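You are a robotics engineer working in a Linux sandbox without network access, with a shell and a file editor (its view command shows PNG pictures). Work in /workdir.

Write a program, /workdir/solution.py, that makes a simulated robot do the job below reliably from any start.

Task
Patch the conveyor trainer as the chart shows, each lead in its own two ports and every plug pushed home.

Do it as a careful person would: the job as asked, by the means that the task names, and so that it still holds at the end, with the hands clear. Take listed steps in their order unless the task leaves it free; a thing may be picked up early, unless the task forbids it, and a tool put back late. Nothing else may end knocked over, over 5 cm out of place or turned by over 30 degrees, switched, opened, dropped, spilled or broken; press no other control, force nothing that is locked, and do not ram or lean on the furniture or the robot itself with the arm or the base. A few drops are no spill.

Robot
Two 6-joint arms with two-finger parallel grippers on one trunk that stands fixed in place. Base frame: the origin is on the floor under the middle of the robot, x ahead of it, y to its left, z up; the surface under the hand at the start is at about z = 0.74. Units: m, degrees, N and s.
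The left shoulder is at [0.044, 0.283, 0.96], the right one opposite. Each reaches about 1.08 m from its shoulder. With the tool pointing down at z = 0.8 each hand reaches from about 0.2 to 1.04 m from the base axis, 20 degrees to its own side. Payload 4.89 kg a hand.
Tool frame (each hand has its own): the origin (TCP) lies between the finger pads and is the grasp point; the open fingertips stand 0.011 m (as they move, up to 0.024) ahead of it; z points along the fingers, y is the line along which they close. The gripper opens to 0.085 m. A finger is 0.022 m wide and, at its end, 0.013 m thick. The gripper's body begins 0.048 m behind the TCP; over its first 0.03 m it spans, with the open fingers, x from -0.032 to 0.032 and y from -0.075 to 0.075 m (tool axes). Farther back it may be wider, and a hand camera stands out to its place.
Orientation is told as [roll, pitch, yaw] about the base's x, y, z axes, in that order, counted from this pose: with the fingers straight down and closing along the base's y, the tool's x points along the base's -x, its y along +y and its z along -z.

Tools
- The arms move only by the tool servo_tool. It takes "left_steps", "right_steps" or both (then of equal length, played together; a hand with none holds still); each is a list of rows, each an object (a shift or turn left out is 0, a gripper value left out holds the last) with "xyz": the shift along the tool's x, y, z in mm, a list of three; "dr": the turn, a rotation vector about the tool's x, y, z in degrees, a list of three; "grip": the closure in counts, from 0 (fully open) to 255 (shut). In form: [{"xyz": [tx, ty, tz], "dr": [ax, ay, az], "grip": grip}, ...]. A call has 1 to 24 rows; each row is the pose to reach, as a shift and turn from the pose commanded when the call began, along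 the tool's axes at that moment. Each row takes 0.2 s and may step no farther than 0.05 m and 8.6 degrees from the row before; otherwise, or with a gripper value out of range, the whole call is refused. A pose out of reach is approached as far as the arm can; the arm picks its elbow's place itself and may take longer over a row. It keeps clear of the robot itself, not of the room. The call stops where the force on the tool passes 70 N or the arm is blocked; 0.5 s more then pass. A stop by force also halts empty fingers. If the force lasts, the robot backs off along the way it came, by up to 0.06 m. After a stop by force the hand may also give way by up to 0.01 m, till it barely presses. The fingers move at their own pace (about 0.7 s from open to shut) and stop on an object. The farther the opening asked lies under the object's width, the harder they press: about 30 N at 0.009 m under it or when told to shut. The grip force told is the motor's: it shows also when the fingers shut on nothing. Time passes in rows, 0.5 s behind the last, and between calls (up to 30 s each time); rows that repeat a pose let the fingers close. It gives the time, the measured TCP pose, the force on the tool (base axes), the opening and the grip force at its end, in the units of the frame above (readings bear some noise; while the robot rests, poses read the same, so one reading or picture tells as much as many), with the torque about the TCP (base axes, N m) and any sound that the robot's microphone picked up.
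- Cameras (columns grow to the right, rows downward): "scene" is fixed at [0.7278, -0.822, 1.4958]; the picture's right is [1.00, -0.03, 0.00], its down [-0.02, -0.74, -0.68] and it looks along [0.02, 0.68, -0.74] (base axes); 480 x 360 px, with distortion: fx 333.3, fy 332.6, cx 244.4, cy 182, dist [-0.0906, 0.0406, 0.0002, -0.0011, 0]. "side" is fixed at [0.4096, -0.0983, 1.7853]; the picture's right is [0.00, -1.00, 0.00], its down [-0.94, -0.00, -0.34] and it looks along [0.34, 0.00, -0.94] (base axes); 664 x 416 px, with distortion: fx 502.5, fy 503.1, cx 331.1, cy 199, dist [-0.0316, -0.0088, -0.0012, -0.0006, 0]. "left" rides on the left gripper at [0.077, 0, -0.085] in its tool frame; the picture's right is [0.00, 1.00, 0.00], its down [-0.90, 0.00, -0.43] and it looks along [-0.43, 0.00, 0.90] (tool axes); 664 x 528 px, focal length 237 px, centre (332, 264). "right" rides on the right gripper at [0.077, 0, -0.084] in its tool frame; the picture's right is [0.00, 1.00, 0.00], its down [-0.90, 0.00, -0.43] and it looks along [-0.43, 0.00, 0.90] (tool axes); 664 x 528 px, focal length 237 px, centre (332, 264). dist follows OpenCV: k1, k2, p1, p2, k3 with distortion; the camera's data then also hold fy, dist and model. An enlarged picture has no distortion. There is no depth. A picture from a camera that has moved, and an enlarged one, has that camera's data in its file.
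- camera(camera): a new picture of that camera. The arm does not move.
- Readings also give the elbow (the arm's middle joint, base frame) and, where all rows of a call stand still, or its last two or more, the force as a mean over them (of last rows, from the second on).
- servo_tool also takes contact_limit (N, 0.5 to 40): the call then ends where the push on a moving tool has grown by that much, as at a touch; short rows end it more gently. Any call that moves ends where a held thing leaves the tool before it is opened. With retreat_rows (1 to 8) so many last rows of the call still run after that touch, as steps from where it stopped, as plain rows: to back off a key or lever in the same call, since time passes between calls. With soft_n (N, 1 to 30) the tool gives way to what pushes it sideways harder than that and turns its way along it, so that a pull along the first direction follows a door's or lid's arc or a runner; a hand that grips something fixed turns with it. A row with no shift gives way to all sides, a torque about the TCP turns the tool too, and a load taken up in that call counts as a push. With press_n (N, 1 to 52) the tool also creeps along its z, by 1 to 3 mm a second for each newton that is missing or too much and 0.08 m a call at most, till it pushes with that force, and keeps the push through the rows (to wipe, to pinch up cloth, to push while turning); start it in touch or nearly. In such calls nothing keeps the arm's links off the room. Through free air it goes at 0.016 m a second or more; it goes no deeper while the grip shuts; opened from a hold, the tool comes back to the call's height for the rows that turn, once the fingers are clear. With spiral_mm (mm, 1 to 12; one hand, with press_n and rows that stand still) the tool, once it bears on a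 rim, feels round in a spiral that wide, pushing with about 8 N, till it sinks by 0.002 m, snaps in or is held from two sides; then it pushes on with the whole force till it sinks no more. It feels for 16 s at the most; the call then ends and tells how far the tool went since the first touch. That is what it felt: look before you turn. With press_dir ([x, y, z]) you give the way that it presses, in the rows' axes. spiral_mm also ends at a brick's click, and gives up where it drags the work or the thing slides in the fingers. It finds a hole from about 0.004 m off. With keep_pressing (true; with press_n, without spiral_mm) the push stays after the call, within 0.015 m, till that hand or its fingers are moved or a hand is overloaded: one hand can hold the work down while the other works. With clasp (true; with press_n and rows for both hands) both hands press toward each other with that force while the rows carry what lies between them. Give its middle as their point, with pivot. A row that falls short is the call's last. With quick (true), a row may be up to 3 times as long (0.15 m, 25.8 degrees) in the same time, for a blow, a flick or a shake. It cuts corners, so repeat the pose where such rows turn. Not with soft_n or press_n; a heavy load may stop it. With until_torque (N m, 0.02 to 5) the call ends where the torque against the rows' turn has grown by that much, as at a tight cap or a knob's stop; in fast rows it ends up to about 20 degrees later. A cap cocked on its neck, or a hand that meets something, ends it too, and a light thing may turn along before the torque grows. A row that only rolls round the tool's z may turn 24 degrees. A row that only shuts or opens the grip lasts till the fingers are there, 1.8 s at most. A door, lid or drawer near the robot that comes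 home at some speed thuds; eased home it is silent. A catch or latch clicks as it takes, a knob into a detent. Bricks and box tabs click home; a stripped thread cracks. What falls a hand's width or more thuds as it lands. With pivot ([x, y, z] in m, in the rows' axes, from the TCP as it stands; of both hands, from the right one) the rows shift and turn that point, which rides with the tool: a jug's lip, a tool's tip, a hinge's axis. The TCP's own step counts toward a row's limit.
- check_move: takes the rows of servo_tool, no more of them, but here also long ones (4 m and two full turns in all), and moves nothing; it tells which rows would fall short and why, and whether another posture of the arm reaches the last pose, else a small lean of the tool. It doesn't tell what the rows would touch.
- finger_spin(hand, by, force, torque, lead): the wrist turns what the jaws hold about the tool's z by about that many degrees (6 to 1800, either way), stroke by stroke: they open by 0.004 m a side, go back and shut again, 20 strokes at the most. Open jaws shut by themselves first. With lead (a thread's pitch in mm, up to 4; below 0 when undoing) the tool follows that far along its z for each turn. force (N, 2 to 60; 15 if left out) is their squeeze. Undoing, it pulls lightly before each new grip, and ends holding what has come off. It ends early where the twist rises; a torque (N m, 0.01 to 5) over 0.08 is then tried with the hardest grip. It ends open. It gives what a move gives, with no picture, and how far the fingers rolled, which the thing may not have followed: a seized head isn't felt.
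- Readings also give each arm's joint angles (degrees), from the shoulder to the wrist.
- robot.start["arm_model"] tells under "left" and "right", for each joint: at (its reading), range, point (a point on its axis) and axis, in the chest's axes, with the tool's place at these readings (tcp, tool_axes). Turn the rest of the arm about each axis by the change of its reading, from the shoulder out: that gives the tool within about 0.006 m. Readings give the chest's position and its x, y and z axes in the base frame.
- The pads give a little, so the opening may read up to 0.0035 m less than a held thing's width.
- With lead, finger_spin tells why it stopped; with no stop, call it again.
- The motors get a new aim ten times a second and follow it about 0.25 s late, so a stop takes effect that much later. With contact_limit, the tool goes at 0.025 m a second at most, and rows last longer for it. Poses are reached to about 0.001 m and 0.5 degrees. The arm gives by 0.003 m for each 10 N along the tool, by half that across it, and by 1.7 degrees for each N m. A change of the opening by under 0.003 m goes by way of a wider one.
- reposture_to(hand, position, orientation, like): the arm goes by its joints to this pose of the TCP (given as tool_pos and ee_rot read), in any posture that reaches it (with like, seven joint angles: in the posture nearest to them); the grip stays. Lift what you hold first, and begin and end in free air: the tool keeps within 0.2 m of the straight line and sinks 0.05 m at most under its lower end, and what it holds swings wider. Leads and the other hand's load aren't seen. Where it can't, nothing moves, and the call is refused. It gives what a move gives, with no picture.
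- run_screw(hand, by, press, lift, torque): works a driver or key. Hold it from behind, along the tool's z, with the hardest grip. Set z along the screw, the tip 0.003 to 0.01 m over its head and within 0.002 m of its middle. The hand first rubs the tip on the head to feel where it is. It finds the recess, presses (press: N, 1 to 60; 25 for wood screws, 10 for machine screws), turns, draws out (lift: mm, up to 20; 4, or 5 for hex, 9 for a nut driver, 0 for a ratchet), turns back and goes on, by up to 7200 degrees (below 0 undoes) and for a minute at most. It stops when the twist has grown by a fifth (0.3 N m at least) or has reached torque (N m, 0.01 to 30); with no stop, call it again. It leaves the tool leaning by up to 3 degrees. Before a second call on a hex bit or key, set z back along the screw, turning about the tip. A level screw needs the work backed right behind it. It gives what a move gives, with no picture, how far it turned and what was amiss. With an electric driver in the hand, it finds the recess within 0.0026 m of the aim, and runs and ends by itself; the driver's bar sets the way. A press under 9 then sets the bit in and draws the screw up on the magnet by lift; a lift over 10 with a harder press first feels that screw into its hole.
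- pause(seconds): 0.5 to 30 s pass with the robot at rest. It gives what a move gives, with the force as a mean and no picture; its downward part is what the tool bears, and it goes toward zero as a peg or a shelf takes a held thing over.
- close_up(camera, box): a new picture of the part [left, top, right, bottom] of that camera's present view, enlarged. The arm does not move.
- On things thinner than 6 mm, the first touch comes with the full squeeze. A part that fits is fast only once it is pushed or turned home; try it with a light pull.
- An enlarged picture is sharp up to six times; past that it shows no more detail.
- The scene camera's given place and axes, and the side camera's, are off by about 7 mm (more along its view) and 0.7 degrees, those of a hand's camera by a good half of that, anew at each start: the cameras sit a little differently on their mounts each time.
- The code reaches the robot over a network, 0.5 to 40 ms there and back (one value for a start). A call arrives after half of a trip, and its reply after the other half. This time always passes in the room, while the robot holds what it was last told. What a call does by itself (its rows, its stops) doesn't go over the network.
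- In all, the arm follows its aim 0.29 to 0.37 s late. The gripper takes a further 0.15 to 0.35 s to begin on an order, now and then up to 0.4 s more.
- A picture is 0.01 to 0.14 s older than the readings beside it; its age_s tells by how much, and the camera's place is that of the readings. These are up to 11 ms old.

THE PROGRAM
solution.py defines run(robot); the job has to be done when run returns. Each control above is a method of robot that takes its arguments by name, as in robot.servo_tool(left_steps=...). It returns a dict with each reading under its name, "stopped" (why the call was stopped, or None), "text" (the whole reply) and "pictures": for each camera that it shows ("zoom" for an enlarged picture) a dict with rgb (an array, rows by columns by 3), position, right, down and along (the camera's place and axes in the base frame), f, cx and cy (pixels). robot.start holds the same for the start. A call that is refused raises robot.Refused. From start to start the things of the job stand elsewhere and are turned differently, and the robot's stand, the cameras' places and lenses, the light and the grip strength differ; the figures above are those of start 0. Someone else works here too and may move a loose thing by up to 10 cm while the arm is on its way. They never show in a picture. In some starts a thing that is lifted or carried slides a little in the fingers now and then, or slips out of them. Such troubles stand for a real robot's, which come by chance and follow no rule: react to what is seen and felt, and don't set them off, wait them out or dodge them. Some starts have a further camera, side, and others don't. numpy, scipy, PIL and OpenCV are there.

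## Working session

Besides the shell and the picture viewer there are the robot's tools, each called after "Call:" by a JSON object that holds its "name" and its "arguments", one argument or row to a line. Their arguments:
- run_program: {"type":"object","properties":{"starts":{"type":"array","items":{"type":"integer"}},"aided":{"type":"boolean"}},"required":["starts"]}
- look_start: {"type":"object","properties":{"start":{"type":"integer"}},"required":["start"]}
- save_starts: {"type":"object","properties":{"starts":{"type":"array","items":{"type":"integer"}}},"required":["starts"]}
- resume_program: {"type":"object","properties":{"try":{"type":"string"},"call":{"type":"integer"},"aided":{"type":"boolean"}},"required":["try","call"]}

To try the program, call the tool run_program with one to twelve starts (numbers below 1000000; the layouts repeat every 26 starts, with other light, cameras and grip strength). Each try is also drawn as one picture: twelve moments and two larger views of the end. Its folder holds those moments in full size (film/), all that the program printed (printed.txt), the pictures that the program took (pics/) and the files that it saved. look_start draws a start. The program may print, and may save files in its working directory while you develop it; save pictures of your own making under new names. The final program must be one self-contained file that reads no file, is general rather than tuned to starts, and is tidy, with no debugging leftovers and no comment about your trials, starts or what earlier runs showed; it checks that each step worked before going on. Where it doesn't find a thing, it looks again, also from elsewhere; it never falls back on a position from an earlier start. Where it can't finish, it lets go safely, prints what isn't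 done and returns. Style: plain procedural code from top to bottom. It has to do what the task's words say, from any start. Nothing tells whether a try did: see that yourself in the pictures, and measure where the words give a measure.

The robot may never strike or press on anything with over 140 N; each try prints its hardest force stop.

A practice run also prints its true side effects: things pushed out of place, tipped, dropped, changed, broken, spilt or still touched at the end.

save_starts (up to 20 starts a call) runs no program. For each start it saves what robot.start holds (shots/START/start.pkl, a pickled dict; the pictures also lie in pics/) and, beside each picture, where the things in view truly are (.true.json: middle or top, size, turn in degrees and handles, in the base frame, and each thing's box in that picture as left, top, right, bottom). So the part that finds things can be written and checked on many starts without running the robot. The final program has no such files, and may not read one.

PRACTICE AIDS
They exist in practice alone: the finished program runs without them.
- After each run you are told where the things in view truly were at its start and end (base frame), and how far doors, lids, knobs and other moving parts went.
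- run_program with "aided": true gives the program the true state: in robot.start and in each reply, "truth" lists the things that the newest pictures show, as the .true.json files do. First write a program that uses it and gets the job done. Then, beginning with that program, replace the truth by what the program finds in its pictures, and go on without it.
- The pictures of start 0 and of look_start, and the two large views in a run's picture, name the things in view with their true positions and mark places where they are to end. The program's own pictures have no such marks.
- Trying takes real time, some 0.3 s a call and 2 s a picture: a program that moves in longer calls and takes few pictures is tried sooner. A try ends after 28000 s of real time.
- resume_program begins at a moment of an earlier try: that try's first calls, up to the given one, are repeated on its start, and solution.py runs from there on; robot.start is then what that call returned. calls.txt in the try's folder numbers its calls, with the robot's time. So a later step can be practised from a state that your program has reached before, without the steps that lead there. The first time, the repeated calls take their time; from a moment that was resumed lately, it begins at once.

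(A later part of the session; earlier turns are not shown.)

```bash
cd /workdir && wc -l dev/core.py dev/hooks.py && sed -n 1,420p dev/core.py
```

```text
 1242 dev/core.py
   74 dev/hooks.py
 1316 total
"""Patch the conveyor trainer: plug each lead into the two ports that the chart gives it."""
from types import SimpleNamespace

import cv2
import numpy as np
from scipy.optimize import least_squares, linear_sum_assignment
from scipy.spatial.transform import Rotation

UP = np.array([0.0, 0.0, 1.0])
HANDS = ("left", "right")
SIDE = {"left": 1, "right": -1}
OTHER = {"left": "right", "right": "left"}

# The arm: base, links, wrist offsets, and the wrist's centre behind the TCP.
ARM_BASE = np.array([0.06, 0.42, 0.96])
UPPER_ARM, FOREARM, WRIST_SIDE, WRIST_LINK, WRIST_BACK = 0.425, 0.392, 0.134, 0.1, 0.242

# The hand, in tool axes: fingertips, camera, and balls (x, y, z, radius) that cover the rest.
TIP_AHEAD, PAD_HALF, FINGER = 0.024, 0.011, 0.013
CAMERA_PLACE = np.array([0.077, 0.0, -0.0845])
CAMERA_AXES = np.array([[0, 1, 0], [-0.9026, 0, -0.4305], [-0.4305, 0, 0.9026]]).T
HAND_BALLS = np.array([[x, s * y, z, r] for s in (1, -1) for x, y, z, r in (
    (0, 0.018, 0.013, 0.010), (0, 0.019, -0.006, 0.012), (0, 0.034, -0.025, 0.014),
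    (0, 0.066, -0.044, 0.013), (0, 0.063, -0.065, 0.014), (0, 0.055, -0.085, 0.015),
    (0, 0.015, -0.045, 0.021), (0, 0.012, -0.078, 0.031))]
    + [[0, 0, -0.125, 0.042], [0, 0, -0.17, 0.042], [0, 0, -0.242, 0.065],
       [0.055, 0, -0.107, 0.010], [0.08, 0, -0.094, 0.018]])
OPEN, AJAR, NARROW, SHUT = 0, 178, 198, 255

# A plug, from its front face: the pin ahead of it, the body and the cable's sleeve behind it.
PIN, BODY, SLEEVE, RADIUS, CABLE = 0.0135, 0.028, 0.009, 0.006, 0.25

# The trainer, in its own axes (x to its back, y to its left, z from its top): front row first.
PORTS = np.array([[(row - 0.5) * 0.062, (2 - i) * 0.064, 0] for row in (0, 1) for i in range(5)])
PORT_RADIUS, BOX_HEIGHT = 0.009, 0.0364
BOX_BLOCKS = np.array([[[-0.074, -0.168, -0.1], [0.074, 0.168, 0]],
                       [[0.074, -0.076, -0.1], [0.108, 0.076, 0.035]],
                       [[0.15, -0.35, -0.1], [0.5, 0.35, 0.25]]])
PLUG_BLOCK = np.array([[-0.012, -0.012, 0], [0.012, 0.012, 0.04]])

TUG = 5  # the pull, in newtons, at which a cable counts as caught
PROUD = 0.0018  # a plug that stands higher than this over its port isn't home
COLOURS = ("red", "green", "blue", "yellow", "white")

S = SimpleNamespace()


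class Setback(Exception):
    """A step did not work; the hands are cleared and the scene is looked at anew."""


# ---------------------------------------------------------------- geometry

def unit(v):
    return v / np.linalg.norm(v, axis=-1, keepdims=True)


def turn(rotvec):
    return Rotation.from_rotvec(rotvec).as_matrix()


def heading(azimuth):
    return np.array([np.cos(np.radians(azimuth)), np.sin(np.radians(azimuth)), 0.0])


def azimuth_of(v):
    return np.degrees(np.arctan2(v[1], v[0])) % 360


def unwrapped(angle, near):
    return near + (angle - near + 180) % 360 - 180


def attitude(azimuth, lean):
    """Tool axes with the camera toward azimuth and the wrist leaning that way by lean degrees."""
    out, c, s = heading(azimuth), np.cos(np.radians(lean)), np.sin(np.radians(lean))
    return np.column_stack([c * out - s * UP, [out[1], -out[0], 0], -s * out - c * UP])


def slack(hand, pose):
    """How much farther the arm could stretch at this pose; below 0 where it can't take it."""
    place, azimuth, lean = pose
    x, _, z = attitude(azimuth, lean).T
    wrist = place - WRIST_BACK * z - ARM_BASE * [1, SIDE[hand], 1]
    bearing = np.arctan2(wrist[1], wrist[0]) + SIDE[hand] * np.arcsin(WRIST_SIDE / np.hypot(*wrist[:2]))
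    across = np.array([-np.sin(bearing), np.cos(bearing), 0])
    link = unit(np.cross(z, across))
    if abs(z @ across) > 0.92 or x @ link > 0.96:
        return -1.0
    span = wrist - WRIST_LINK * link + SIDE[hand] * WRIST_SIDE * across
    return UPPER_ARM + FOREARM - 0.004 - np.linalg.norm(span)


def within_reach(hand, pose):
    """The pose, drawn toward the arm's base as far as it takes to reach it."""
    for _ in range(3):
        lack = -slack(hand, pose)
        if 0 < lack < 0.5:
            pose = shifted(pose, lack * unit((ARM_BASE * [1, SIDE[hand], 1] - pose[0]) * [1, 1, 0]))
    return pose


def between(a, b, step=0.04, twist=7.0):
    """Poses (place, azimuth, lean) in even steps from a to b."""
    angle = np.hypot(b[1] - a[1], b[2] - a[2])
    n = int(np.ceil(max(np.linalg.norm(b[0] - a[0]) / step, angle / twist, 1)))
    return [tuple(u + (v - u) * i / n for u, v in zip(a, b)) for i in range(1, n + 1)]


def shifted(pose, by):
    return pose[0] + by, pose[1], pose[2]


def to_box(points):
    return (points - S.box) @ S.box_axes


def port_place(port):
    return S.box + S.box_axes @ PORTS[port]


def missing(colour):
    """The ports of a lead that are still empty."""
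    return [port for port in S.chart[colour] if port not in S.seated]


def floor_under(points):
    """The height of what lies under these points: the trainer or the table."""
    local = to_box(points)[..., :2]
    over = np.all((local > BOX_BLOCKS[0, 0, :2]) & (local < BOX_BLOCKS[0, 1, :2]), axis=-1)
    return np.where(over, S.box[2], S.table)


# ---------------------------------------------------------------- moving

def tool(hand):
    angles = Rotation.from_euler("xyz", S.reading[hand + "_ee_rot"], degrees=True).as_matrix()
    return np.array(S.reading[hand + "_tool_pos"]), angles * [-1, 1, -1]


def where(hand):
    place, axes = tool(hand)
    azimuth = unwrapped(azimuth_of(axes[:, 1]) + 90, S.azimuth[hand])
    return place, azimuth, np.degrees(np.arctan2(-axes[:, 2] @ heading(azimuth), -axes[2, 2]))


def servo(hand, rows, **options):
    try:
        S.reading = S.robot.servo_tool(**{hand + "_steps": rows}, **options)
    except S.robot.Refused as why:
        raise Setback(f"a move was refused: {why}")
    return S.reading


def twist_to(axes, pose):
    return Rotation.from_matrix(axes.T @ attitude(*pose[1:])).as_rotvec(degrees=True)


def level_hand(hand):
    """Take out any roll that a halted move has left."""
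    roll = twist_to(tool(hand)[1], where(hand))
    n = int(np.linalg.norm(roll) / 7) + 1
    if np.linalg.norm(roll) > 1.4:
        servo(hand, [{"dr": (roll * i / n).tolist()} for i in range(1, n + 1)])


def move(hand, *goals, step=0.04, grip=None, **options):
    """Go through the goals. Returns why the arm stopped early, or None."""
    level_hand(hand)
    poses = [where(hand)]
    for a, b in zip((poses[0],) + goals, goals):
        for pose in between(a, b, step):
            poses += between(poses[-1], within_reach(hand, pose), 0.045, 8)
    for first in range(1, len(poses), 24):
        part, (place, axes) = poses[first:first + 24], tool(hand)
        rows = [{"xyz": (1000 * axes.T @ (p[0] - place)).tolist(), "dr": twist_to(axes, p).tolist()} for p in part]
        if grip is not None:
            rows[0]["grip"] = grip
        stopped = servo(hand, rows, **options)["stopped"]
        place, axes = tool(hand)
        misses = [max(np.linalg.norm(p[0] - place) / 0.008, np.linalg.norm(twist_to(axes, p)) / 1.5) for p in part]
        S.azimuth[hand] = part[np.argmin(misses)][1]
        if stopped or misses[-1] > 1:
            return stopped or "it fell short"
    return None


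def travel(hand, *goals, **options):
    """A move that has to arrive."""
    stopped = move(hand, *goals, **options)
    if stopped:
        raise Setback(f"the {hand} hand did not arrive ({stopped})")


def set_grip(hand, grip):
    return servo(hand, [{"grip": grip}])[hand + "_gripper_width"]


def rest_pose(hand):
    return np.array([0.6, SIDE[hand] * 0.52, 1.04]), 180.0, 0.0


def fly(hand, goal, grip=OPEN):
    """Take an empty hand to a pose, over the cables where the straight way isn't free."""
    start, route = where(hand), [goal]
    room = np.array([clearance(pose) for pose in between(start, goal, 0.02)])
    if room[:, 0].min() < min(room[0, 0], room[-1, 0], 0.02) - 0.002 or room[:, 1].max() > room[[0, -1], 1].max():
        route = [shifted(pose, UP * max(S.box[2] + 0.19 - pose[0][2], 0)) for pose in (start, goal)] + route
    return move(hand, *route, grip=grip)


def park(hand):
    if np.linalg.norm(where(hand)[0] - rest_pose(hand)[0]) > 0.02:
        fly(hand, rest_pose(hand))


def viewing_pose(target, azimuth, lean, distance, above=17):
    """The pose from which the camera has the target that many degrees above its axis, clear of the fingers."""
    ray = CAMERA_AXES @ [0, -np.sin(np.radians(above)), np.cos(np.radians(above))]
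    return target - attitude(azimuth, lean) @ (CAMERA_PLACE + distance * ray), azimuth, lean


# ---------------------------------------------------------------- pictures

def place_camera(view, mount=None):
    mount = S.mount[view.hand] if mount is None else mount
    view.eye = view.place + view.axes @ (CAMERA_PLACE + mount[:3])
    view.frame = view.axes @ CAMERA_AXES @ turn(mount[3:])
    return view


def project(view, points):
    local = (points - view.eye) @ view.frame
    return view.centre + view.f * local[..., :2] / np.maximum(local[..., 2:], 1e-3)


def on_level(view, pixels, z):
    rays = np.concatenate([(pixels - view.centre) / view.f, np.ones_like(pixels[..., :1])], -1) @ view.frame.T
    return view.eye + rays * ((z - view.eye[2]) / np.minimum(rays[..., 2:], -1e-3))


def look(hand, target=None, width=0.1):
    """A picture from a hand: whole, or enlarged to about that width round the target."""
    place, axes = tool(hand)
    view = place_camera(SimpleNamespace(hand=hand, place=place, axes=axes, tints={}, **S.lens[hand]))
    if target is None:
        picture = S.robot.camera(camera=hand)["pictures"][hand]
    else:
        size = np.minimum(max(view.f * width / np.linalg.norm(target - view.eye), 88), view.size)
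        corner = np.clip(project(view, target) - size / 2, 0, view.size - size)
        box = [int(v) for v in (*corner, *(corner + size))]
        picture = S.robot.close_up(camera=hand, box=box)["pictures"]["zoom"]
    view.rgb, view.f = picture["rgb"].astype(np.float32), picture["f"]
    view.centre, view.size = np.array([picture["cx"], picture["cy"]]), np.array(view.rgb.shape[1::-1])
    return view


def sample(image, pixels):
    pixels = np.clip(pixels, -9, 9999).astype(np.float32)
    return cv2.remap(image, pixels[..., 0], pixels[..., 1], cv2.INTER_LINEAR, borderMode=cv2.BORDER_REPLICATE)


def in_picture(view, pixels, margin=2):
    return np.all((pixels > margin) & (pixels < view.size - margin), axis=-1)


def grid(middle, down, right, rows, columns, pitch):
    i, j = np.mgrid[:rows, :columns]
    return middle + pitch * ((i - (rows - 1) / 2)[..., None] * down + (j - (columns - 1) / 2)[..., None] * right)


# ---------------------------------------------------------------- the trainer

def dark_discs(view, z):
    """Places on the level z where the picture shows a dark disc of a port's size."""
    points = grid(np.array([0.85, view.eye[1], z]), heading(180), heading(270), 400, 640, 0.00125)
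    grey = sample(view.rgb.mean(2), project(view, points))
    r = 0.00125 * np.hypot(*np.mgrid[-10:11, -10:11])
    disc = np.clip((r - PORT_RADIUS) / 0.00125 + 0.5, 0, 1).astype(np.float32)
    match = cv2.matchTemplate(grey, disc, cv2.TM_CCOEFF_NORMED, mask=(r < 0.0126).astype(np.float32))
    match = np.nan_to_num(match, nan=0, posinf=0, neginf=0)
    peaks = (match == cv2.dilate(match, np.ones((15, 15)))) & (match > 0.6) & (match < 1)
    return points[10:-10, 10:-10][peaks]


def find_lattice(discs):
    """The trainer's middle and axes that lay most ports on these discs, and how well."""
    best = (0, None, None)
    for yaw in np.radians(np.arange(-45, 46, 1.5)) if len(discs) else ():
        ports = PORTS @ turn(yaw * UP).T
        middles = (discs[:, None] - ports).reshape(-1, 3)
        gaps = np.linalg.norm((middles[:, None] + ports)[:, :, None] - discs, axis=-1).min(2)
        scores = np.clip(1.2 - gaps / 0.015, 0, 1).sum(1)
        if scores.max() > best[0]:
            best = (scores.max(), middles[scores.argmax()], turn(yaw * UP))
    return best


def port_pixel(view, place):
    """The pixel of a port's middle, from a circle fitted to its rim; None where the rim doesn't show."""
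    spokes = np.array([heading(a) for a in range(0, 360, 8)])
    radii = np.arange(0.005, 0.0125, 0.000125)
    for _ in range(2):
        pixels = project(view, place + spokes[:, None] * radii[:, None])
        if not in_picture(view, pixels).all():
            return None
        rise = np.diff(cv2.GaussianBlur(sample(view.rgb.mean(2), pixels), (13, 1), 2.5), axis=1)
        rim = 1000 * spokes[:, :2] * radii[rise.argmax(1), None]
        fit = least_squares(lambda v: np.linalg.norm(rim - v[:2], axis=1) - v[2], [0, 0, 1000 * PORT_RADIUS],
                            loss="cauchy", f_scale=0.3)
        place = place + np.append(fit.x[:2], 0) / 1000
    good = np.mean(np.abs(fit.fun) < 0.5) > 0.8 and abs(fit.x[2] / 1000 - PORT_RADIUS) < 0.001
    return project(view, place) if good else None


def sight_ports(view):
    """Note in the view which ports it shows, and where."""
    view.ports = {}
    discs = dark_discs(view, S.box[2])
    expected = S.box + PORTS @ S.box_axes.T
    gaps = discs[None] - expected[:, None]
    for port, gap in enumerate(gaps if len(discs) else ()):
        nearest = np.linalg.norm(gap, axis=1).argmin()
        pixel = port_pixel(view, discs[nearest]) if np.linalg.norm(gap[nearest]) < 0.025 else None
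        if pixel is not None:
            view.ports[port] = pixel
    return len(view.ports)


def adjust(views):
    """Fit the trainer's place and both cameras' mounts to the ports seen. Returns the misfit in pixels."""
    def misfit(v):
        ports = v[:3] + PORTS @ turn(v[3] * UP).T
        parts = [[(v[2] - S.table - BOX_HEIGHT) / 0.0004], v[4:16] / np.tile([0.005] * 3 + [0.012] * 3, 2)]
        pixels = []
        for view, noise in zip(views, v[16:].reshape(-1, 6)):
            moved = SimpleNamespace(**vars(view))
            moved.place, moved.axes = view.place + noise[:3], turn(noise[3:]) @ view.axes
            place_camera(moved, v[4:10] if view.hand == "left" else v[10:16])
            pixels.append((project(moved, ports[list(view.ports)]) - list(view.ports.values())).ravel() / 0.3)
            parts.append(noise / ([0.0005] * 3 + [0.0013] * 3))
        return np.concatenate(pixels + parts)

    guess = np.zeros(16 + 6 * len(views))
    guess[:4] = *S.box, np.radians(unwrapped(azimuth_of(S.box_axes[:, 0]), 0))
    fit = least_squares(misfit, least_squares(misfit, guess).x, loss="soft_l1", f_scale=2)
    S.box, S.box_axes = fit.x[:3], turn(fit.x[3] * UP)
    S.mount = {"left": fit.x[4:10], "right": fit.x[10:16]}
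    return 0.3 * np.median(np.abs(fit.fun[:2 * sum(len(view.ports) for view in views)]))


def lookout(hand, shift=(0, 0)):
    return np.array([0.70 + shift[0], SIDE[hand] * (0.22 + shift[1]), 1.0]), 180.0, 12.0


def find_trainer():
    """Find the trainer, then view it from several sides to learn its place and how the cameras sit.

    Returns those views.
    """
    for hand, shift in [(h, s) for s in ((0, -0.17), (-0.05, 0), (0.03, -0.3)) for h in HANDS]:
        park(OTHER[hand])
        move(hand, lookout(hand, shift))
        score, middle, axes = find_lattice(dark_discs(look(hand), S.table + BOX_HEIGHT))
        if score > 8.3:
            S.box, S.box_axes = middle, axes
            break
    else:
        raise Setback("the trainer is not to be seen")
    views = []
    for hand in (hand, OTHER[hand]):
        park(OTHER[hand])
        home = azimuth_of(ARM_BASE * [1, SIDE[hand], 1] - S.box)
        for swing, lean in ((0, 12), (-50, 28), (0, 40), (50, 28)):
            poses = [viewing_pose(S.box, home + k * swing, lean + more, 0.26)
                     for more in (0, 6, 12) for k in (1, 0.7, 0.4)]
            for pose in [p for p in poses if slack(hand, p) > 0.002][:1]:
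                move(hand, pose)
                view = look(hand, S.box, 0.46)
                if sight_ports(view) >= 5:
                    views.append(view)
        if sum(view.hand == hand for view in views) < 3:
            raise Setback(f"the {hand} camera sees too little of the trainer")
    if adjust(views) > 0.5:
        raise Setback("the views of the trainer disagree")
    S.table = S.box[2] - BOX_HEIGHT
    for hand in HANDS:
        view = place_camera(next(v for v in views if v.hand == hand))
        pixels = project(view, grid(S.box - S.box_axes @ [0.11, 0, BOX_HEIGHT], *S.box_axes.T[:2], 10, 60, 0.005))
        grey = np.median(sample(view.rgb, pixels)[in_picture(view, pixels)], axis=0)
        S.balance[hand] = (grey.mean() / grey * [0.97, 1.02, 1.01]).astype(np.float32)
    return [place_camera(view) for view in views]


# ---------------------------------------------------------------- the chart

def word(cell):
    """The dark writing in a cell, cut out and brought to one size, as a vector for comparing."""
    ink = 1 - (cell + 1) / (cv2.morphologyEx(cell, cv2.MORPH_CLOSE, np.ones((21, 21))) + 1)
    dark = ink > max(0.5 * np.percentile(ink, 97), 0.1)
    _, marks, boxes, _ = cv2.connectedComponentsWithStats(dark.astype(np.uint8))
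    inner = (boxes[:, :2].min(1) > 0) & np.all(boxes[:, :2] + boxes[:, 2:4] < cell.shape[::-1], axis=1)
    letters = np.nonzero(inner & (boxes[:, 3] > 0.2 * len(cell)))[0]
    if not len(letters):
        return np.zeros(24 * 96)
    x, y, w, h = cv2.boundingRect(np.isin(marks, letters).astype(np.uint8))
    shape = cv2.GaussianBlur(cv2.resize(ink[y:y + h, x:x + w], (96, 24), interpolation=cv2.INTER_AREA), (0, 0), 1.2)
    return unit((shape - shape.mean()).ravel() + 1e-9)


def port_labels(view):
    """The words beside the ports: behind those of the back row, before those of the front row."""
    back, left = S.box_axes.T[:2]
    cells = [grid(port_place(port) + back * (0.0215 if port >= 5 else -0.021), -back, -left, 60, 160, 0.0004)
             for port in range(len(PORTS))]
    return np.array([word(sample(view.rgb.mean(2), project(view, cell))) for cell in cells])


def bar_ends(view, colour):
    """The pixels of the two knobs of the chart's bar of a colour, the left one first; None where there is no bar."""
```

```bash
cd /workdir && sed -n 420,840p dev/core.py
```

```text
    """The pixels of the two knobs of the chart's bar of a colour, the left one first; None where there is no bar."""
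    _, marks, boxes, centres = cv2.connectedComponentsWithStats((tint(view, colour, 1.0) > 0.4).astype(np.uint8))
    behind = to_box(on_level(view, centres, S.table))[:, 0] > BOX_BLOCKS[2, 0, 0]
    areas = boxes[:, 4] * behind * (boxes[:, 2] > 2 * boxes[:, 3]) * (np.arange(len(boxes)) > 0)
    if areas.max() < 100:
        return None
    pixels = np.argwhere(marks == areas.argmax())[:, ::-1].astype(float)
    way = np.linalg.eigh(np.cov(pixels.T))[1][:, 1]
    along = pixels @ way * -np.sign(way[0])
    along = (along - along.min()) / np.ptp(along)
    return np.array([pixels[along < 0.16].mean(0), pixels[along > 0.84].mean(0)])


def decipher(view, labels):
    """Match the words at the ends of each bar with the ports' labels; the view stands on its head.

    Returns the likeness of the worst match and each colour's two ports.
    """
    bars = {colour: bar_ends(view, colour) for colour in COLOURS if colour != "white"}
    readings = [(0, None)]
    for white in range(5) if all(ends is not None for ends in bars.values()) else ():
        rows = sorted(bars, key=lambda colour: -bars[colour][:, 1].mean())
        rows.insert(white, "white")
        flat = np.array([(u, rows.index(colour)) for colour in bars for u in (0.0, 1.0)])
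        warp = cv2.findHomography(flat, np.vstack(list(bars.values())))[0]
        if warp is not None:
            cells = [np.stack(np.meshgrid(np.linspace(*span, 160), row + np.linspace(-0.45, 0.45, 60)), -1)
                     for row in range(5) for span in ((-0.92, -0.11), (1.11, 1.82))]
            words = np.array([word(sample(view.rgb.mean(2), cv2.perspectiveTransform(c, warp))) for c in cells])
            likeness = np.max([words @ seen.T for seen in labels], axis=0)
            matched, ports = linear_sum_assignment(-likeness)
            readings.append((likeness[matched, ports].min(), dict(zip(rows, np.sort(ports.reshape(5, 2)).tolist()))))
    return max(readings, key=lambda reading: reading[0])


def read_chart(views):
    """Each lead's two ports, in the order of work: the ends of the back row last, as they stay open from the side."""
    labels = [port_labels(view) for view in views]
    for aside, distance in ((0, 0.45), (0.12, 0.42), (-0.12, 0.42), (0, 0.6)):
        for hand in (views[-1].hand, OTHER[views[-1].hand]):
            park(OTHER[hand])
            target = S.box + S.box_axes @ [0.25, aside, 0.09]
            fly(hand, viewing_pose(target, 180, 40, distance, 16))
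            likeness, chart = decipher(look(hand, target, 1.7 * distance), labels)
            if likeness > 0.75:
                return dict(sorted(chart.items(), key=lambda lead: (lead[1][1] in (5, 9), -lead[1][1])))
    raise Setback("the chart can't be read")


# ---------------------------------------------------------------- the plugs

def outline_table():
    """Points of a plug's outline in mm: behind the face, sideways, toward the rim; then their outward normals."""
    coloured, metal = [], []
    for s in (1, -1):
        coloured += [(t, s * 6.2, 0, s, 0) for t in np.linspace(1.5, 25, 8)]
        coloured += [(0, s * k, np.sqrt(38 - k * k), 0, 1) for k in (2.6, 3.2, 3.8, 4.4)]
        coloured += [(27.9, s * 5.1, -3, 0, -1)]
        coloured += [(t, s * k, 0, s, 0) for t, k in ((31, 3.7), (35, 3.3), (39, 2), (42, 2))]
        metal += [(-t, s * 1.8, 0, s, 0) for t in np.linspace(2, 11, 6)] + [(-13.4, s * 0.4, 0, 0, 1)]
    return [np.array(rows) * [0.001, 0.001, 0.001, 1, 1] for rows in (coloured, coloured + metal)]


COLOURED_OUTLINE, WHOLE_OUTLINE = outline_table()


def tint(view, colour, blur=0.0):
    """A map of how much each pixel has of a lead's colour, about 1 more on the lead than beside it."""
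    if (colour, 0.0) not in view.tints:
        r, g, b = np.moveaxis(view.rgb * S.balance[view.hand], 2, 0)
        light = (r + g + b + 60) / 3
        if colour == "white":
            value = np.log(np.minimum(np.minimum(r, g), b) + 20) / 0.3
        else:
            lead, start, full = {"red": (r - np.maximum(g, b), 0.1, 0.8),
                                 "green": (np.minimum(g - r, 1.6 * (g - b)), 0.1, 0.5),
                                 "blue": (b - np.maximum(r, g), 0.1, 0.45),
                                 "yellow": (np.minimum(r, g) - b, 0.3, 0.75)}[colour]
            value = np.clip((lead / light - start) / (full - start), 0, 1)
        view.tints[colour, 0.0] = value.astype(np.float32)
    if (colour, blur) not in view.tints:
        view.tints[colour, blur] = cv2.GaussianBlur(view.tints[colour, 0.0], (0, 0), blur)
    return view.tints[colour, blur]


def outline(view, faces, axes, table):
    """Outline points and normals in space for plugs with these front faces and pin directions."""
    sight = unit(faces - BODY / 2 * axes - view.eye)
    side = unit(np.cross(axes, sight))
    ahead, rim = np.cross(sight, side), np.cross(side, axes)
    rim = rim * np.sign(np.sum(rim * ahead, -1, keepdims=True))
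    points = faces[:, None] + table[:, :3] @ np.stack([-axes, side, rim], axis=1)
    return points, table[:, 3:] @ np.stack([side, ahead], axis=1)


def colour_steps(view, colour, points, normals, reach):
    """How far each outline point has the lead's colour just inside it and not just outside."""
    blur = round(0.6 * reach * view.f / np.linalg.norm(points[0, 0] - view.eye)) or 0.5
    image = tint(view, colour, float(blur))
    inner, outer = project(view, points - reach * normals), project(view, points + reach * normals)
    return np.tanh(1.5 * (sample(image, inner) - sample(image, outer))) * in_picture(view, outer)


def edge_steps(view, points, normals, reach):
    """How far each outline point lies on an edge, of any colours, that runs the outline's way."""
    size = reach * view.f / np.linalg.norm(points[0, 0] - view.eye)
    blur = max(round(0.5 * size), 1)
    if ("log", blur) not in view.tints:
        view.tints["log", blur] = cv2.GaussianBlur(np.log(view.rgb + 25), (0, 0), blur)
    pixels = project(view, points)
    across = size * unit(project(view, points + reach * normals) - pixels)
    image = view.tints["log", blur]
    over, along = (np.linalg.norm(sample(image, pixels + d) - sample(image, pixels - d), axis=-1)
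                   for d in (across, across[..., ::-1] * [1, -1]))
    return (over - along) / (over + along + 0.12)


def plug_match(view, colour, faces, axes, reach):
    return colour_steps(view, colour, *outline(view, faces, axes, COLOURED_OUTLINE), reach).mean(1)


def climb(score, start, spread, reaches, count=240):
    """Cross-entropy search for the parameters with the best score, from coarse outlines to fine ones."""
    mean, cover = np.array(start, float), np.diag(np.square(spread))
    for reach in reaches:
        for _ in range(5):
            tries = S.random.multivariate_normal(mean, cover, count)
            best = tries[np.argsort(-score(tries, reach))[:count // 10]]
            cover = 0.3 * cover + 0.7 * (best - mean).T @ (best - mean) / len(best)
            mean = best.mean(0)
    return mean, float(score(mean[None], reaches[-1])[0])


def fit_view(view, colour, plug, place_spread, angle_spread, reaches):
    """The pose near plug's that fits one view best."""
    sight = unit(middle(plug) - view.eye)
    side = unit(np.cross(plug.axis, sight))
    shifts, leans = np.array([side, np.cross(sight, side), sight]), np.array([side, np.cross(side, plug.axis)])
    spread = np.array([place_spread] * 3 + [angle_spread] * 2)

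    def poses(v):
        axes = unit(plug.axis + v[:, 3:] @ leans)
        return middle(plug) + v[:, :3] @ shifts + BODY / 2 * axes, axes

    def score(v, reach):
        return plug_match(view, colour, *poses(v), reach) - 0.005 * np.sum((v / spread) ** 2, axis=1)

    faces, axes = poses(climb(score, np.zeros(5), spread, reaches)[0][None])
    return SimpleNamespace(face=faces[0], axis=axes[0], view=view,
                           score=plug_match(view, colour, faces, axes, max(reaches[-1], 0.001))[0])


def underside(plug):
    """The lowest of the points on which a plug can rest."""
    ends = plug.face + np.outer([PIN, 0, -BODY], plug.axis)
    ends[:, 2] -= np.array([0.001, RADIUS, RADIUS]) * np.hypot(*plug.axis[:2])
    return ends[ends[:, 2].argmin()]


def triangulate(fits, errors):
    """The pose that agrees best with the fits of several views, each aimed with that error."""
    weights, planes = [], np.zeros((3, 3))
    for fit, error in zip(fits, errors):
        ray = middle(fit) - fit.view.eye
        along = np.outer(unit(ray), unit(ray))
        weights.append((np.eye(3) - along) / error ** 2 + along / (0.04 ** 2 * ray @ ray))
        side = unit(np.cross(fit.axis, ray))
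        planes += np.outer(side, side) / 0.01 ** 2 + (np.eye(3) - np.outer(fit.axis, fit.axis)) / 0.2 ** 2
    axis = np.linalg.eigh(planes)[1][:, 0]
    plug = SimpleNamespace(axis=axis * np.sign(axis @ fits[-1].axis), fits=fits)
    weight, pull = sum(weights), sum(w @ middle(fit) for w, fit in zip(weights, fits))
    plug.face = np.linalg.solve(weight, pull) + BODY / 2 * plug.axis
    misses = [np.linalg.norm(np.cross(middle(plug) - fit.view.eye, unit(middle(fit) - fit.view.eye))) for fit in fits]
    gap = underside(plug)[2] - floor_under(underside(plug))
    if gap < 0.0035:
        rest = np.outer(UP, UP) / 0.0004 ** 2
        plug.face = np.linalg.solve(weight + rest, pull + rest @ (middle(plug) - gap * UP)) + BODY / 2 * plug.axis
    plug.score = min(fit.score for fit in fits) * (max(misses) < 0.006)
    return plug


def middle(plug):
    return plug.face - BODY / 2 * plug.axis


def standing(port, height=0.0):
    return SimpleNamespace(face=port_place(port) + height * UP, axis=-UP)


def spot_plugs(view, colour):
    """Rough poses of the plugs of a colour that lie loose in a wide view, best first."""
    size = view.f * RADIUS / (view.eye[2] - S.table)
    blobs = tint(view, colour, round(0.6 * size, 1)) - tint(view, colour, round(2 * size, 1))
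    rows, columns = np.nonzero((blobs == cv2.dilate(blobs, np.ones((5, 5)))) & (blobs > 0.15))
    pixels = np.column_stack([columns, rows]).astype(float)
    for port in S.seated:
        stem = project(view, port_place(port) + np.outer(np.linspace(0, BODY + SLEEVE, 6), UP))
        pixels = pixels[np.linalg.norm(pixels[:, None] - stem, axis=2).min(1) > 1.5 * size]
    high = on_level(view, pixels, S.box[2] + RADIUS)
    seeds = np.where(floor_under(high)[:, None] > S.table, high, on_level(view, pixels, S.table + RADIUS))
    local = to_box(seeds)
    seeds = seeds[(local[:, 0] > -0.33) & (local[:, 0] < 0.15) & (np.abs(local[:, 1]) < 0.7)]
    if not len(seeds):
        return []
    axes = np.array([heading(a) for a in range(0, 360, 15) for _ in range(3)])
    faces = seeds[:, None] + np.tile([0.007, 0.014, 0.021], 24)[:, None] * axes
    scores = np.array([plug_match(view, colour, f, axes, 0.003) for f in faces])
    found = []
    for i in np.argsort(-scores.max(1))[:12]:
        plug = SimpleNamespace(face=faces[i, scores[i].argmax()], axis=axes[scores[i].argmax()])
        if scores[i].max() > 0.25 and all(np.linalg.norm(middle(plug) - middle(p)) > 0.012 for p in found):
            found.append(fit_view(view, colour, plug, 0.003, 0.12, (0.0025, 0.0015)))
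    return sorted(found, key=lambda plug: -plug.score)


def survey(colour, again):
    """Rough poses of a lead's loose plugs, from a wide view of each hand; from other places when asked again."""
    S.survey, found = [], []
    for hand in sorted(HANDS, key=lambda h: SIDE[h] * where(h)[0][1]):
        fly(hand, lookout(hand, [(0, 0), (0.06, -0.06), (-0.04, 0.14)][again % 3]))
        S.survey.append(look(hand))
        found += spot_plugs(S.survey[-1], colour)
    tied = [port_place(port) for port in S.chart[colour] if port in S.seated]
    plugs = []
    for plug in sorted(found, key=lambda plug: -plug.score):
        if (plug.score > 0.4 and all(np.linalg.norm(middle(plug) - middle(p)) > 0.025 for p in plugs)
                and all(np.linalg.norm(middle(plug) - place) < CABLE + 0.04 for place in tied)):
            plug.fits = [plug]
            plugs.append(plug)
    return plugs


def covered(views, points, but):
    """How far loose leads of other colours than that one lie at each of these points, from 0 to 1."""
    total, count = 0, 0
    for view in views:
        pixels, cover = project(view, points), 0
        for colour in COLOURS:
            if colour != but and missing(colour):
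                values = sample(tint(view, colour, 0.5), pixels)
                values -= np.percentile(values, 80) * (colour == "white")
                cover = np.maximum(cover, np.clip(5 * values - 1.5, 0, 1))
        total, count = total + cover * in_picture(view, pixels), count + in_picture(view, pixels)
    return total / np.maximum(count, 1)


def in_sight(eye, target):
    """Whether the trainer and the plugs in it stay out of the line of sight."""
    line = to_box(target + np.linspace(0.03, 1, 100)[:, None] * (eye - target) - RADIUS / 2 * UP)
    blocks = [*BOX_BLOCKS, *(PORTS[port] + PLUG_BLOCK for port in S.seated)]
    return not any(np.all((line > low) & (line < high), axis=1).any() for low, high in blocks)


def eye_at(pose):
    return pose[0] + attitude(*pose[1:]) @ CAMERA_PLACE


def is_free(hand, pose):
    hard, soft = clearance(pose)
    return slack(hand, pose) > 0.004 and hard > 0.02 and soft == 0


def measure_plug(hand, colour, plug):
    """The pose of a loose plug from two enlarged views that stand well apart."""
    target, fits = middle(plug), []
    poses = [viewing_pose(target, azimuth, lean, distance) for azimuth in range(90, 271, 20)
             for lean, distance in ((-8, 0.29), (14, 0.27), (33, 0.27), (20, 0.36))]
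    poses = [pose for pose in poses if is_free(hand, pose) and in_sight(eye_at(pose), target)]
    normals = [np.cross(plug.axis, eye_at(pose) - target) / np.linalg.norm(eye_at(pose) - target) ** 1.3
               for pose in poses]
    pairs = [(np.linalg.norm(np.cross(normals[i], normals[j])) - abs(poses[i][1] - poses[j][1]) / 2000
              + S.random.uniform(0, 0.03), i, j) for i in range(len(poses)) for j in range(i)]
    if not pairs:
        raise Setback(f"the {colour} plug is out of sight")
    for i in sorted(max(pairs)[1:], key=lambda i: abs(poses[i][1] - where(hand)[1])):
        fly(hand, poses[i])
        fits.append(fit_view(look(hand, target, 0.13), colour, plug, 0.007, 0.25, (0.005, 0.003, 0.0015, 0.0007)))
        if fits[-1].score < 0.45:
            return fits[-1]
    return triangulate(fits, [0.001, 0.001])


def align(view, port):
    """Shift the view's eye till the port lies where the picture shows it. Returns the shift."""
    place = port_place(port)
    sight = unit(place - view.eye)
    side = unit(np.cross(sight, UP))
    shifts = np.array([side, np.cross(side, sight)])
    spokes = np.array([heading(a) for a in range(0, 360, 8)])
    normals = unit(np.cross(sight, np.cross(UP, spokes)))
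    grey = cv2.GaussianBlur(np.log(view.rgb.max(2) + 25), (0, 0), 1.5)

    def score(v, reach):
        rim = (place + v @ shifts)[:, None] + PORT_RADIUS * spokes
        outer, inner = (sample(grey, project(view, rim + k * reach * normals)) for k in (1, -1))
        return np.tanh((outer - inner) / 0.3).mean(1)

    shift, view.port_match = climb(score, np.zeros(2), [0.002, 0.002], (0.0012, 0.0005))
    shift = -shift @ shifts if view.port_match > 0.45 and np.linalg.norm(shift) < 0.006 else np.zeros(3)
    view.eye = view.eye + shift
    return shift


def outline_steps(view, colour, points, normals, reach):
    """The evidence for each point of the whole outline, from edges and from the colour."""
    steps = edge_steps(view, points, normals, reach) - 0.2
    if colour != "white":
        n = len(COLOURED_OUTLINE)
        steps[:, :n] += 0.5 * colour_steps(view, colour, points[:, :n], normals[:, :n], reach) - 0.15
    return steps


def fit_held(view, colour, place, axes, guess):
    """The pose of the plug between the pads, in tool axes, from a view of its side."""
    eye = (view.eye - place) @ axes

    def poses(v):
        angles = np.radians(grasp_angle(guess)) + v[:, 2]
        pins = np.column_stack([np.sin(angles), 0 * angles, np.cos(angles)])
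        return middle(guess) + v[:, :2] @ [[1, 0, 0], [0, 0, 1]] + BODY / 2 * pins, pins

    def score(v, reach):
        faces, pins = poses(v)
        points, normals = outline(view, place + faces @ axes.T, pins @ axes.T, WHOLE_OUTLINE)
        local, seen = (points - place) @ axes, 1
        for depth in (RADIUS, RADIUS + FINGER):
            crossing = local + (eye - local) * np.maximum(depth - local[..., 1:2] * np.sign(eye[1]), 0) / abs(eye[1])
            outside = np.maximum(np.abs(crossing[..., 0]) - PAD_HALF, crossing[..., 2] - TIP_AHEAD)
            seen = seen * np.clip(outside / 0.001 - 0.3, 0, 1)
        return np.mean(outline_steps(view, colour, points, normals, reach) * seen, axis=1)

    spread = np.array([0.004, 0.004, 0.18])
    tries = S.random.normal(size=(5000, 3)) * spread
    starts = [np.zeros(3)]
    for start in tries[np.argsort(-score(tries, 0.001))[:60]]:
        if len(starts) < 6 and all(np.linalg.norm((start - other) / spread) > 0.6 for other in starts):
            starts.append(start)
    fits = [climb(score, start, spread / 4, (0.0008, 0.0004), 120) for start in starts]
    best, match = max(fits, key=lambda fit: fit[1] - 0.003 * np.sum((fit[0] / spread) ** 2))
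    faces, pins = poses(best[None])
    return SimpleNamespace(face=faces[0], axis=pins[0], score=match)


def standing_height(view, colour, port):
    """How far a plug of that colour stands proud of the port; None where the view shows no such plug."""
    align(view, port)
    sight = unit(port_place(port) - view.eye)
    side = unit(np.cross(sight, UP))

    def score(v, reach):
        axes = unit(-UP + v[:, 2:] * side)
        faces = port_place(port) + v[:, :1] * side + v[:, 1:2] * UP
        points, normals = outline(view, faces, axes, COLOURED_OUTLINE)
        return outline_steps(view, colour, points, normals, reach).mean(1)

    fits = [climb(score, [0, h, 0], [0.0007, 0.0015, 0.02], (0.0008, 0.0004), 100) for h in (0, 0.004, 0.008)]
    best, view.match = max(fits, key=lambda fit: fit[1])
    return best[1] if view.match > 0.1 and abs(best[0]) < 0.003 else None


# ---------------------------------------------------------------- planning

def loop_points(a, b):
    """Where a cable stands between two ports."""
    a, b = port_place(a), port_place(b)
    rise = np.sqrt(CABLE ** 2 - np.linalg.norm(b - a) ** 2) / 2.4
    t = np.linspace(0, np.pi, 17)[:, None]
    return a + (b - a) * (1 - np.cos(t)) / 2 + UP * (BODY + SLEEVE + rise * np.sin(t))


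def clearance(pose, but=None):
    """The hand's least distance from solid things, and how deep it stands among the patched cables."""
    if S.box is None:
        return 1.0, 0.0
    centres, radii = pose[0] + HAND_BALLS[:, :3] @ attitude(*pose[1:]).T, HAND_BALLS[:, 3]
    local, hard, soft = to_box(centres), [], 0.0
    for low, high in BOX_BLOCKS:
        hard.append(np.linalg.norm(local - np.clip(local, low, high), axis=1) - radii)
    hard.append(np.where(HAND_BALLS[:, 2] < 0, centres[:, 2] - radii - S.table, 1))
    for port in S.seated.keys() - {but}:
        stem = np.clip(local, PORTS[port], PORTS[port] + UP * (BODY + SLEEVE))
        hard.append(np.linalg.norm(local - stem, axis=1) - radii - RADIUS)
    for ports in S.chart.values():
        if but not in ports and all(port in S.seated for port in ports):
            gaps = np.linalg.norm(centres[:, None] - loop_points(*ports), axis=2) - radii[:, None]
            soft += np.maximum(0.015 - gaps.min(0), 0).sum()
    return np.min(hard), soft


def grasp_pose(plug, angle, azimuth):
    """The pose that takes a plug by the fingertips, the tool's z at that angle to its pin."""
    lean = angle - 90 + np.degrees(np.arctan2(-plug.axis[2], plug.axis @ heading(azimuth)))
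    axes = attitude(azimuth, lean)
    across = unit(np.cross(axes[:, 1], plug.axis))
    corner = plug.face - (0.0045 + 2 * PAD_HALF * np.sin(np.radians(angle))) * plug.axis - 0.009 * across
    tips = corner + np.outer([0, 2 * PAD_HALF], axes[:, 0])
    corner = corner + across * max(floor_under(middle(plug)) - tips[:, 2].min(), 0) / max(across[2], 0.5)
    return corner - axes @ [-PAD_HALF, 0, TIP_AHEAD], azimuth, lean


def in_tool(plug, place, axes):
    return SimpleNamespace(face=(plug.face - place) @ axes * [1, 0, 1], axis=unit(plug.axis @ axes * [1, 0, 1]))


def grasp_angle(held):
    return np.degrees(np.arctan2(held.axis[0], held.axis[2]))


def holding_pose(held, tip, azimuth, tilt=0):
    """The pose that has the held plug's tip at that place, its pin turned by tilt from straight down."""
    lean = grasp_angle(held) - tilt
    return tip - attitude(azimuth, lean) @ (held.face + PIN * held.axis), azimuth, lean


def plan_insertion(hand, held, port):
    """The cost and azimuth of the best way to lean the hand at a port."""
    options = [(np.inf, None)]
    easy = 180 - SIDE[hand] * (60 if port >= 5 else 10)
    for azimuth in 180 - SIDE[hand] * np.arange(-15.0, 86.0, 10):
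        home = holding_pose(held, port_place(port) - PIN * UP, azimuth)
        room = min(slack(hand, home), slack(hand, shifted(home, 0.05 * UP)))
```

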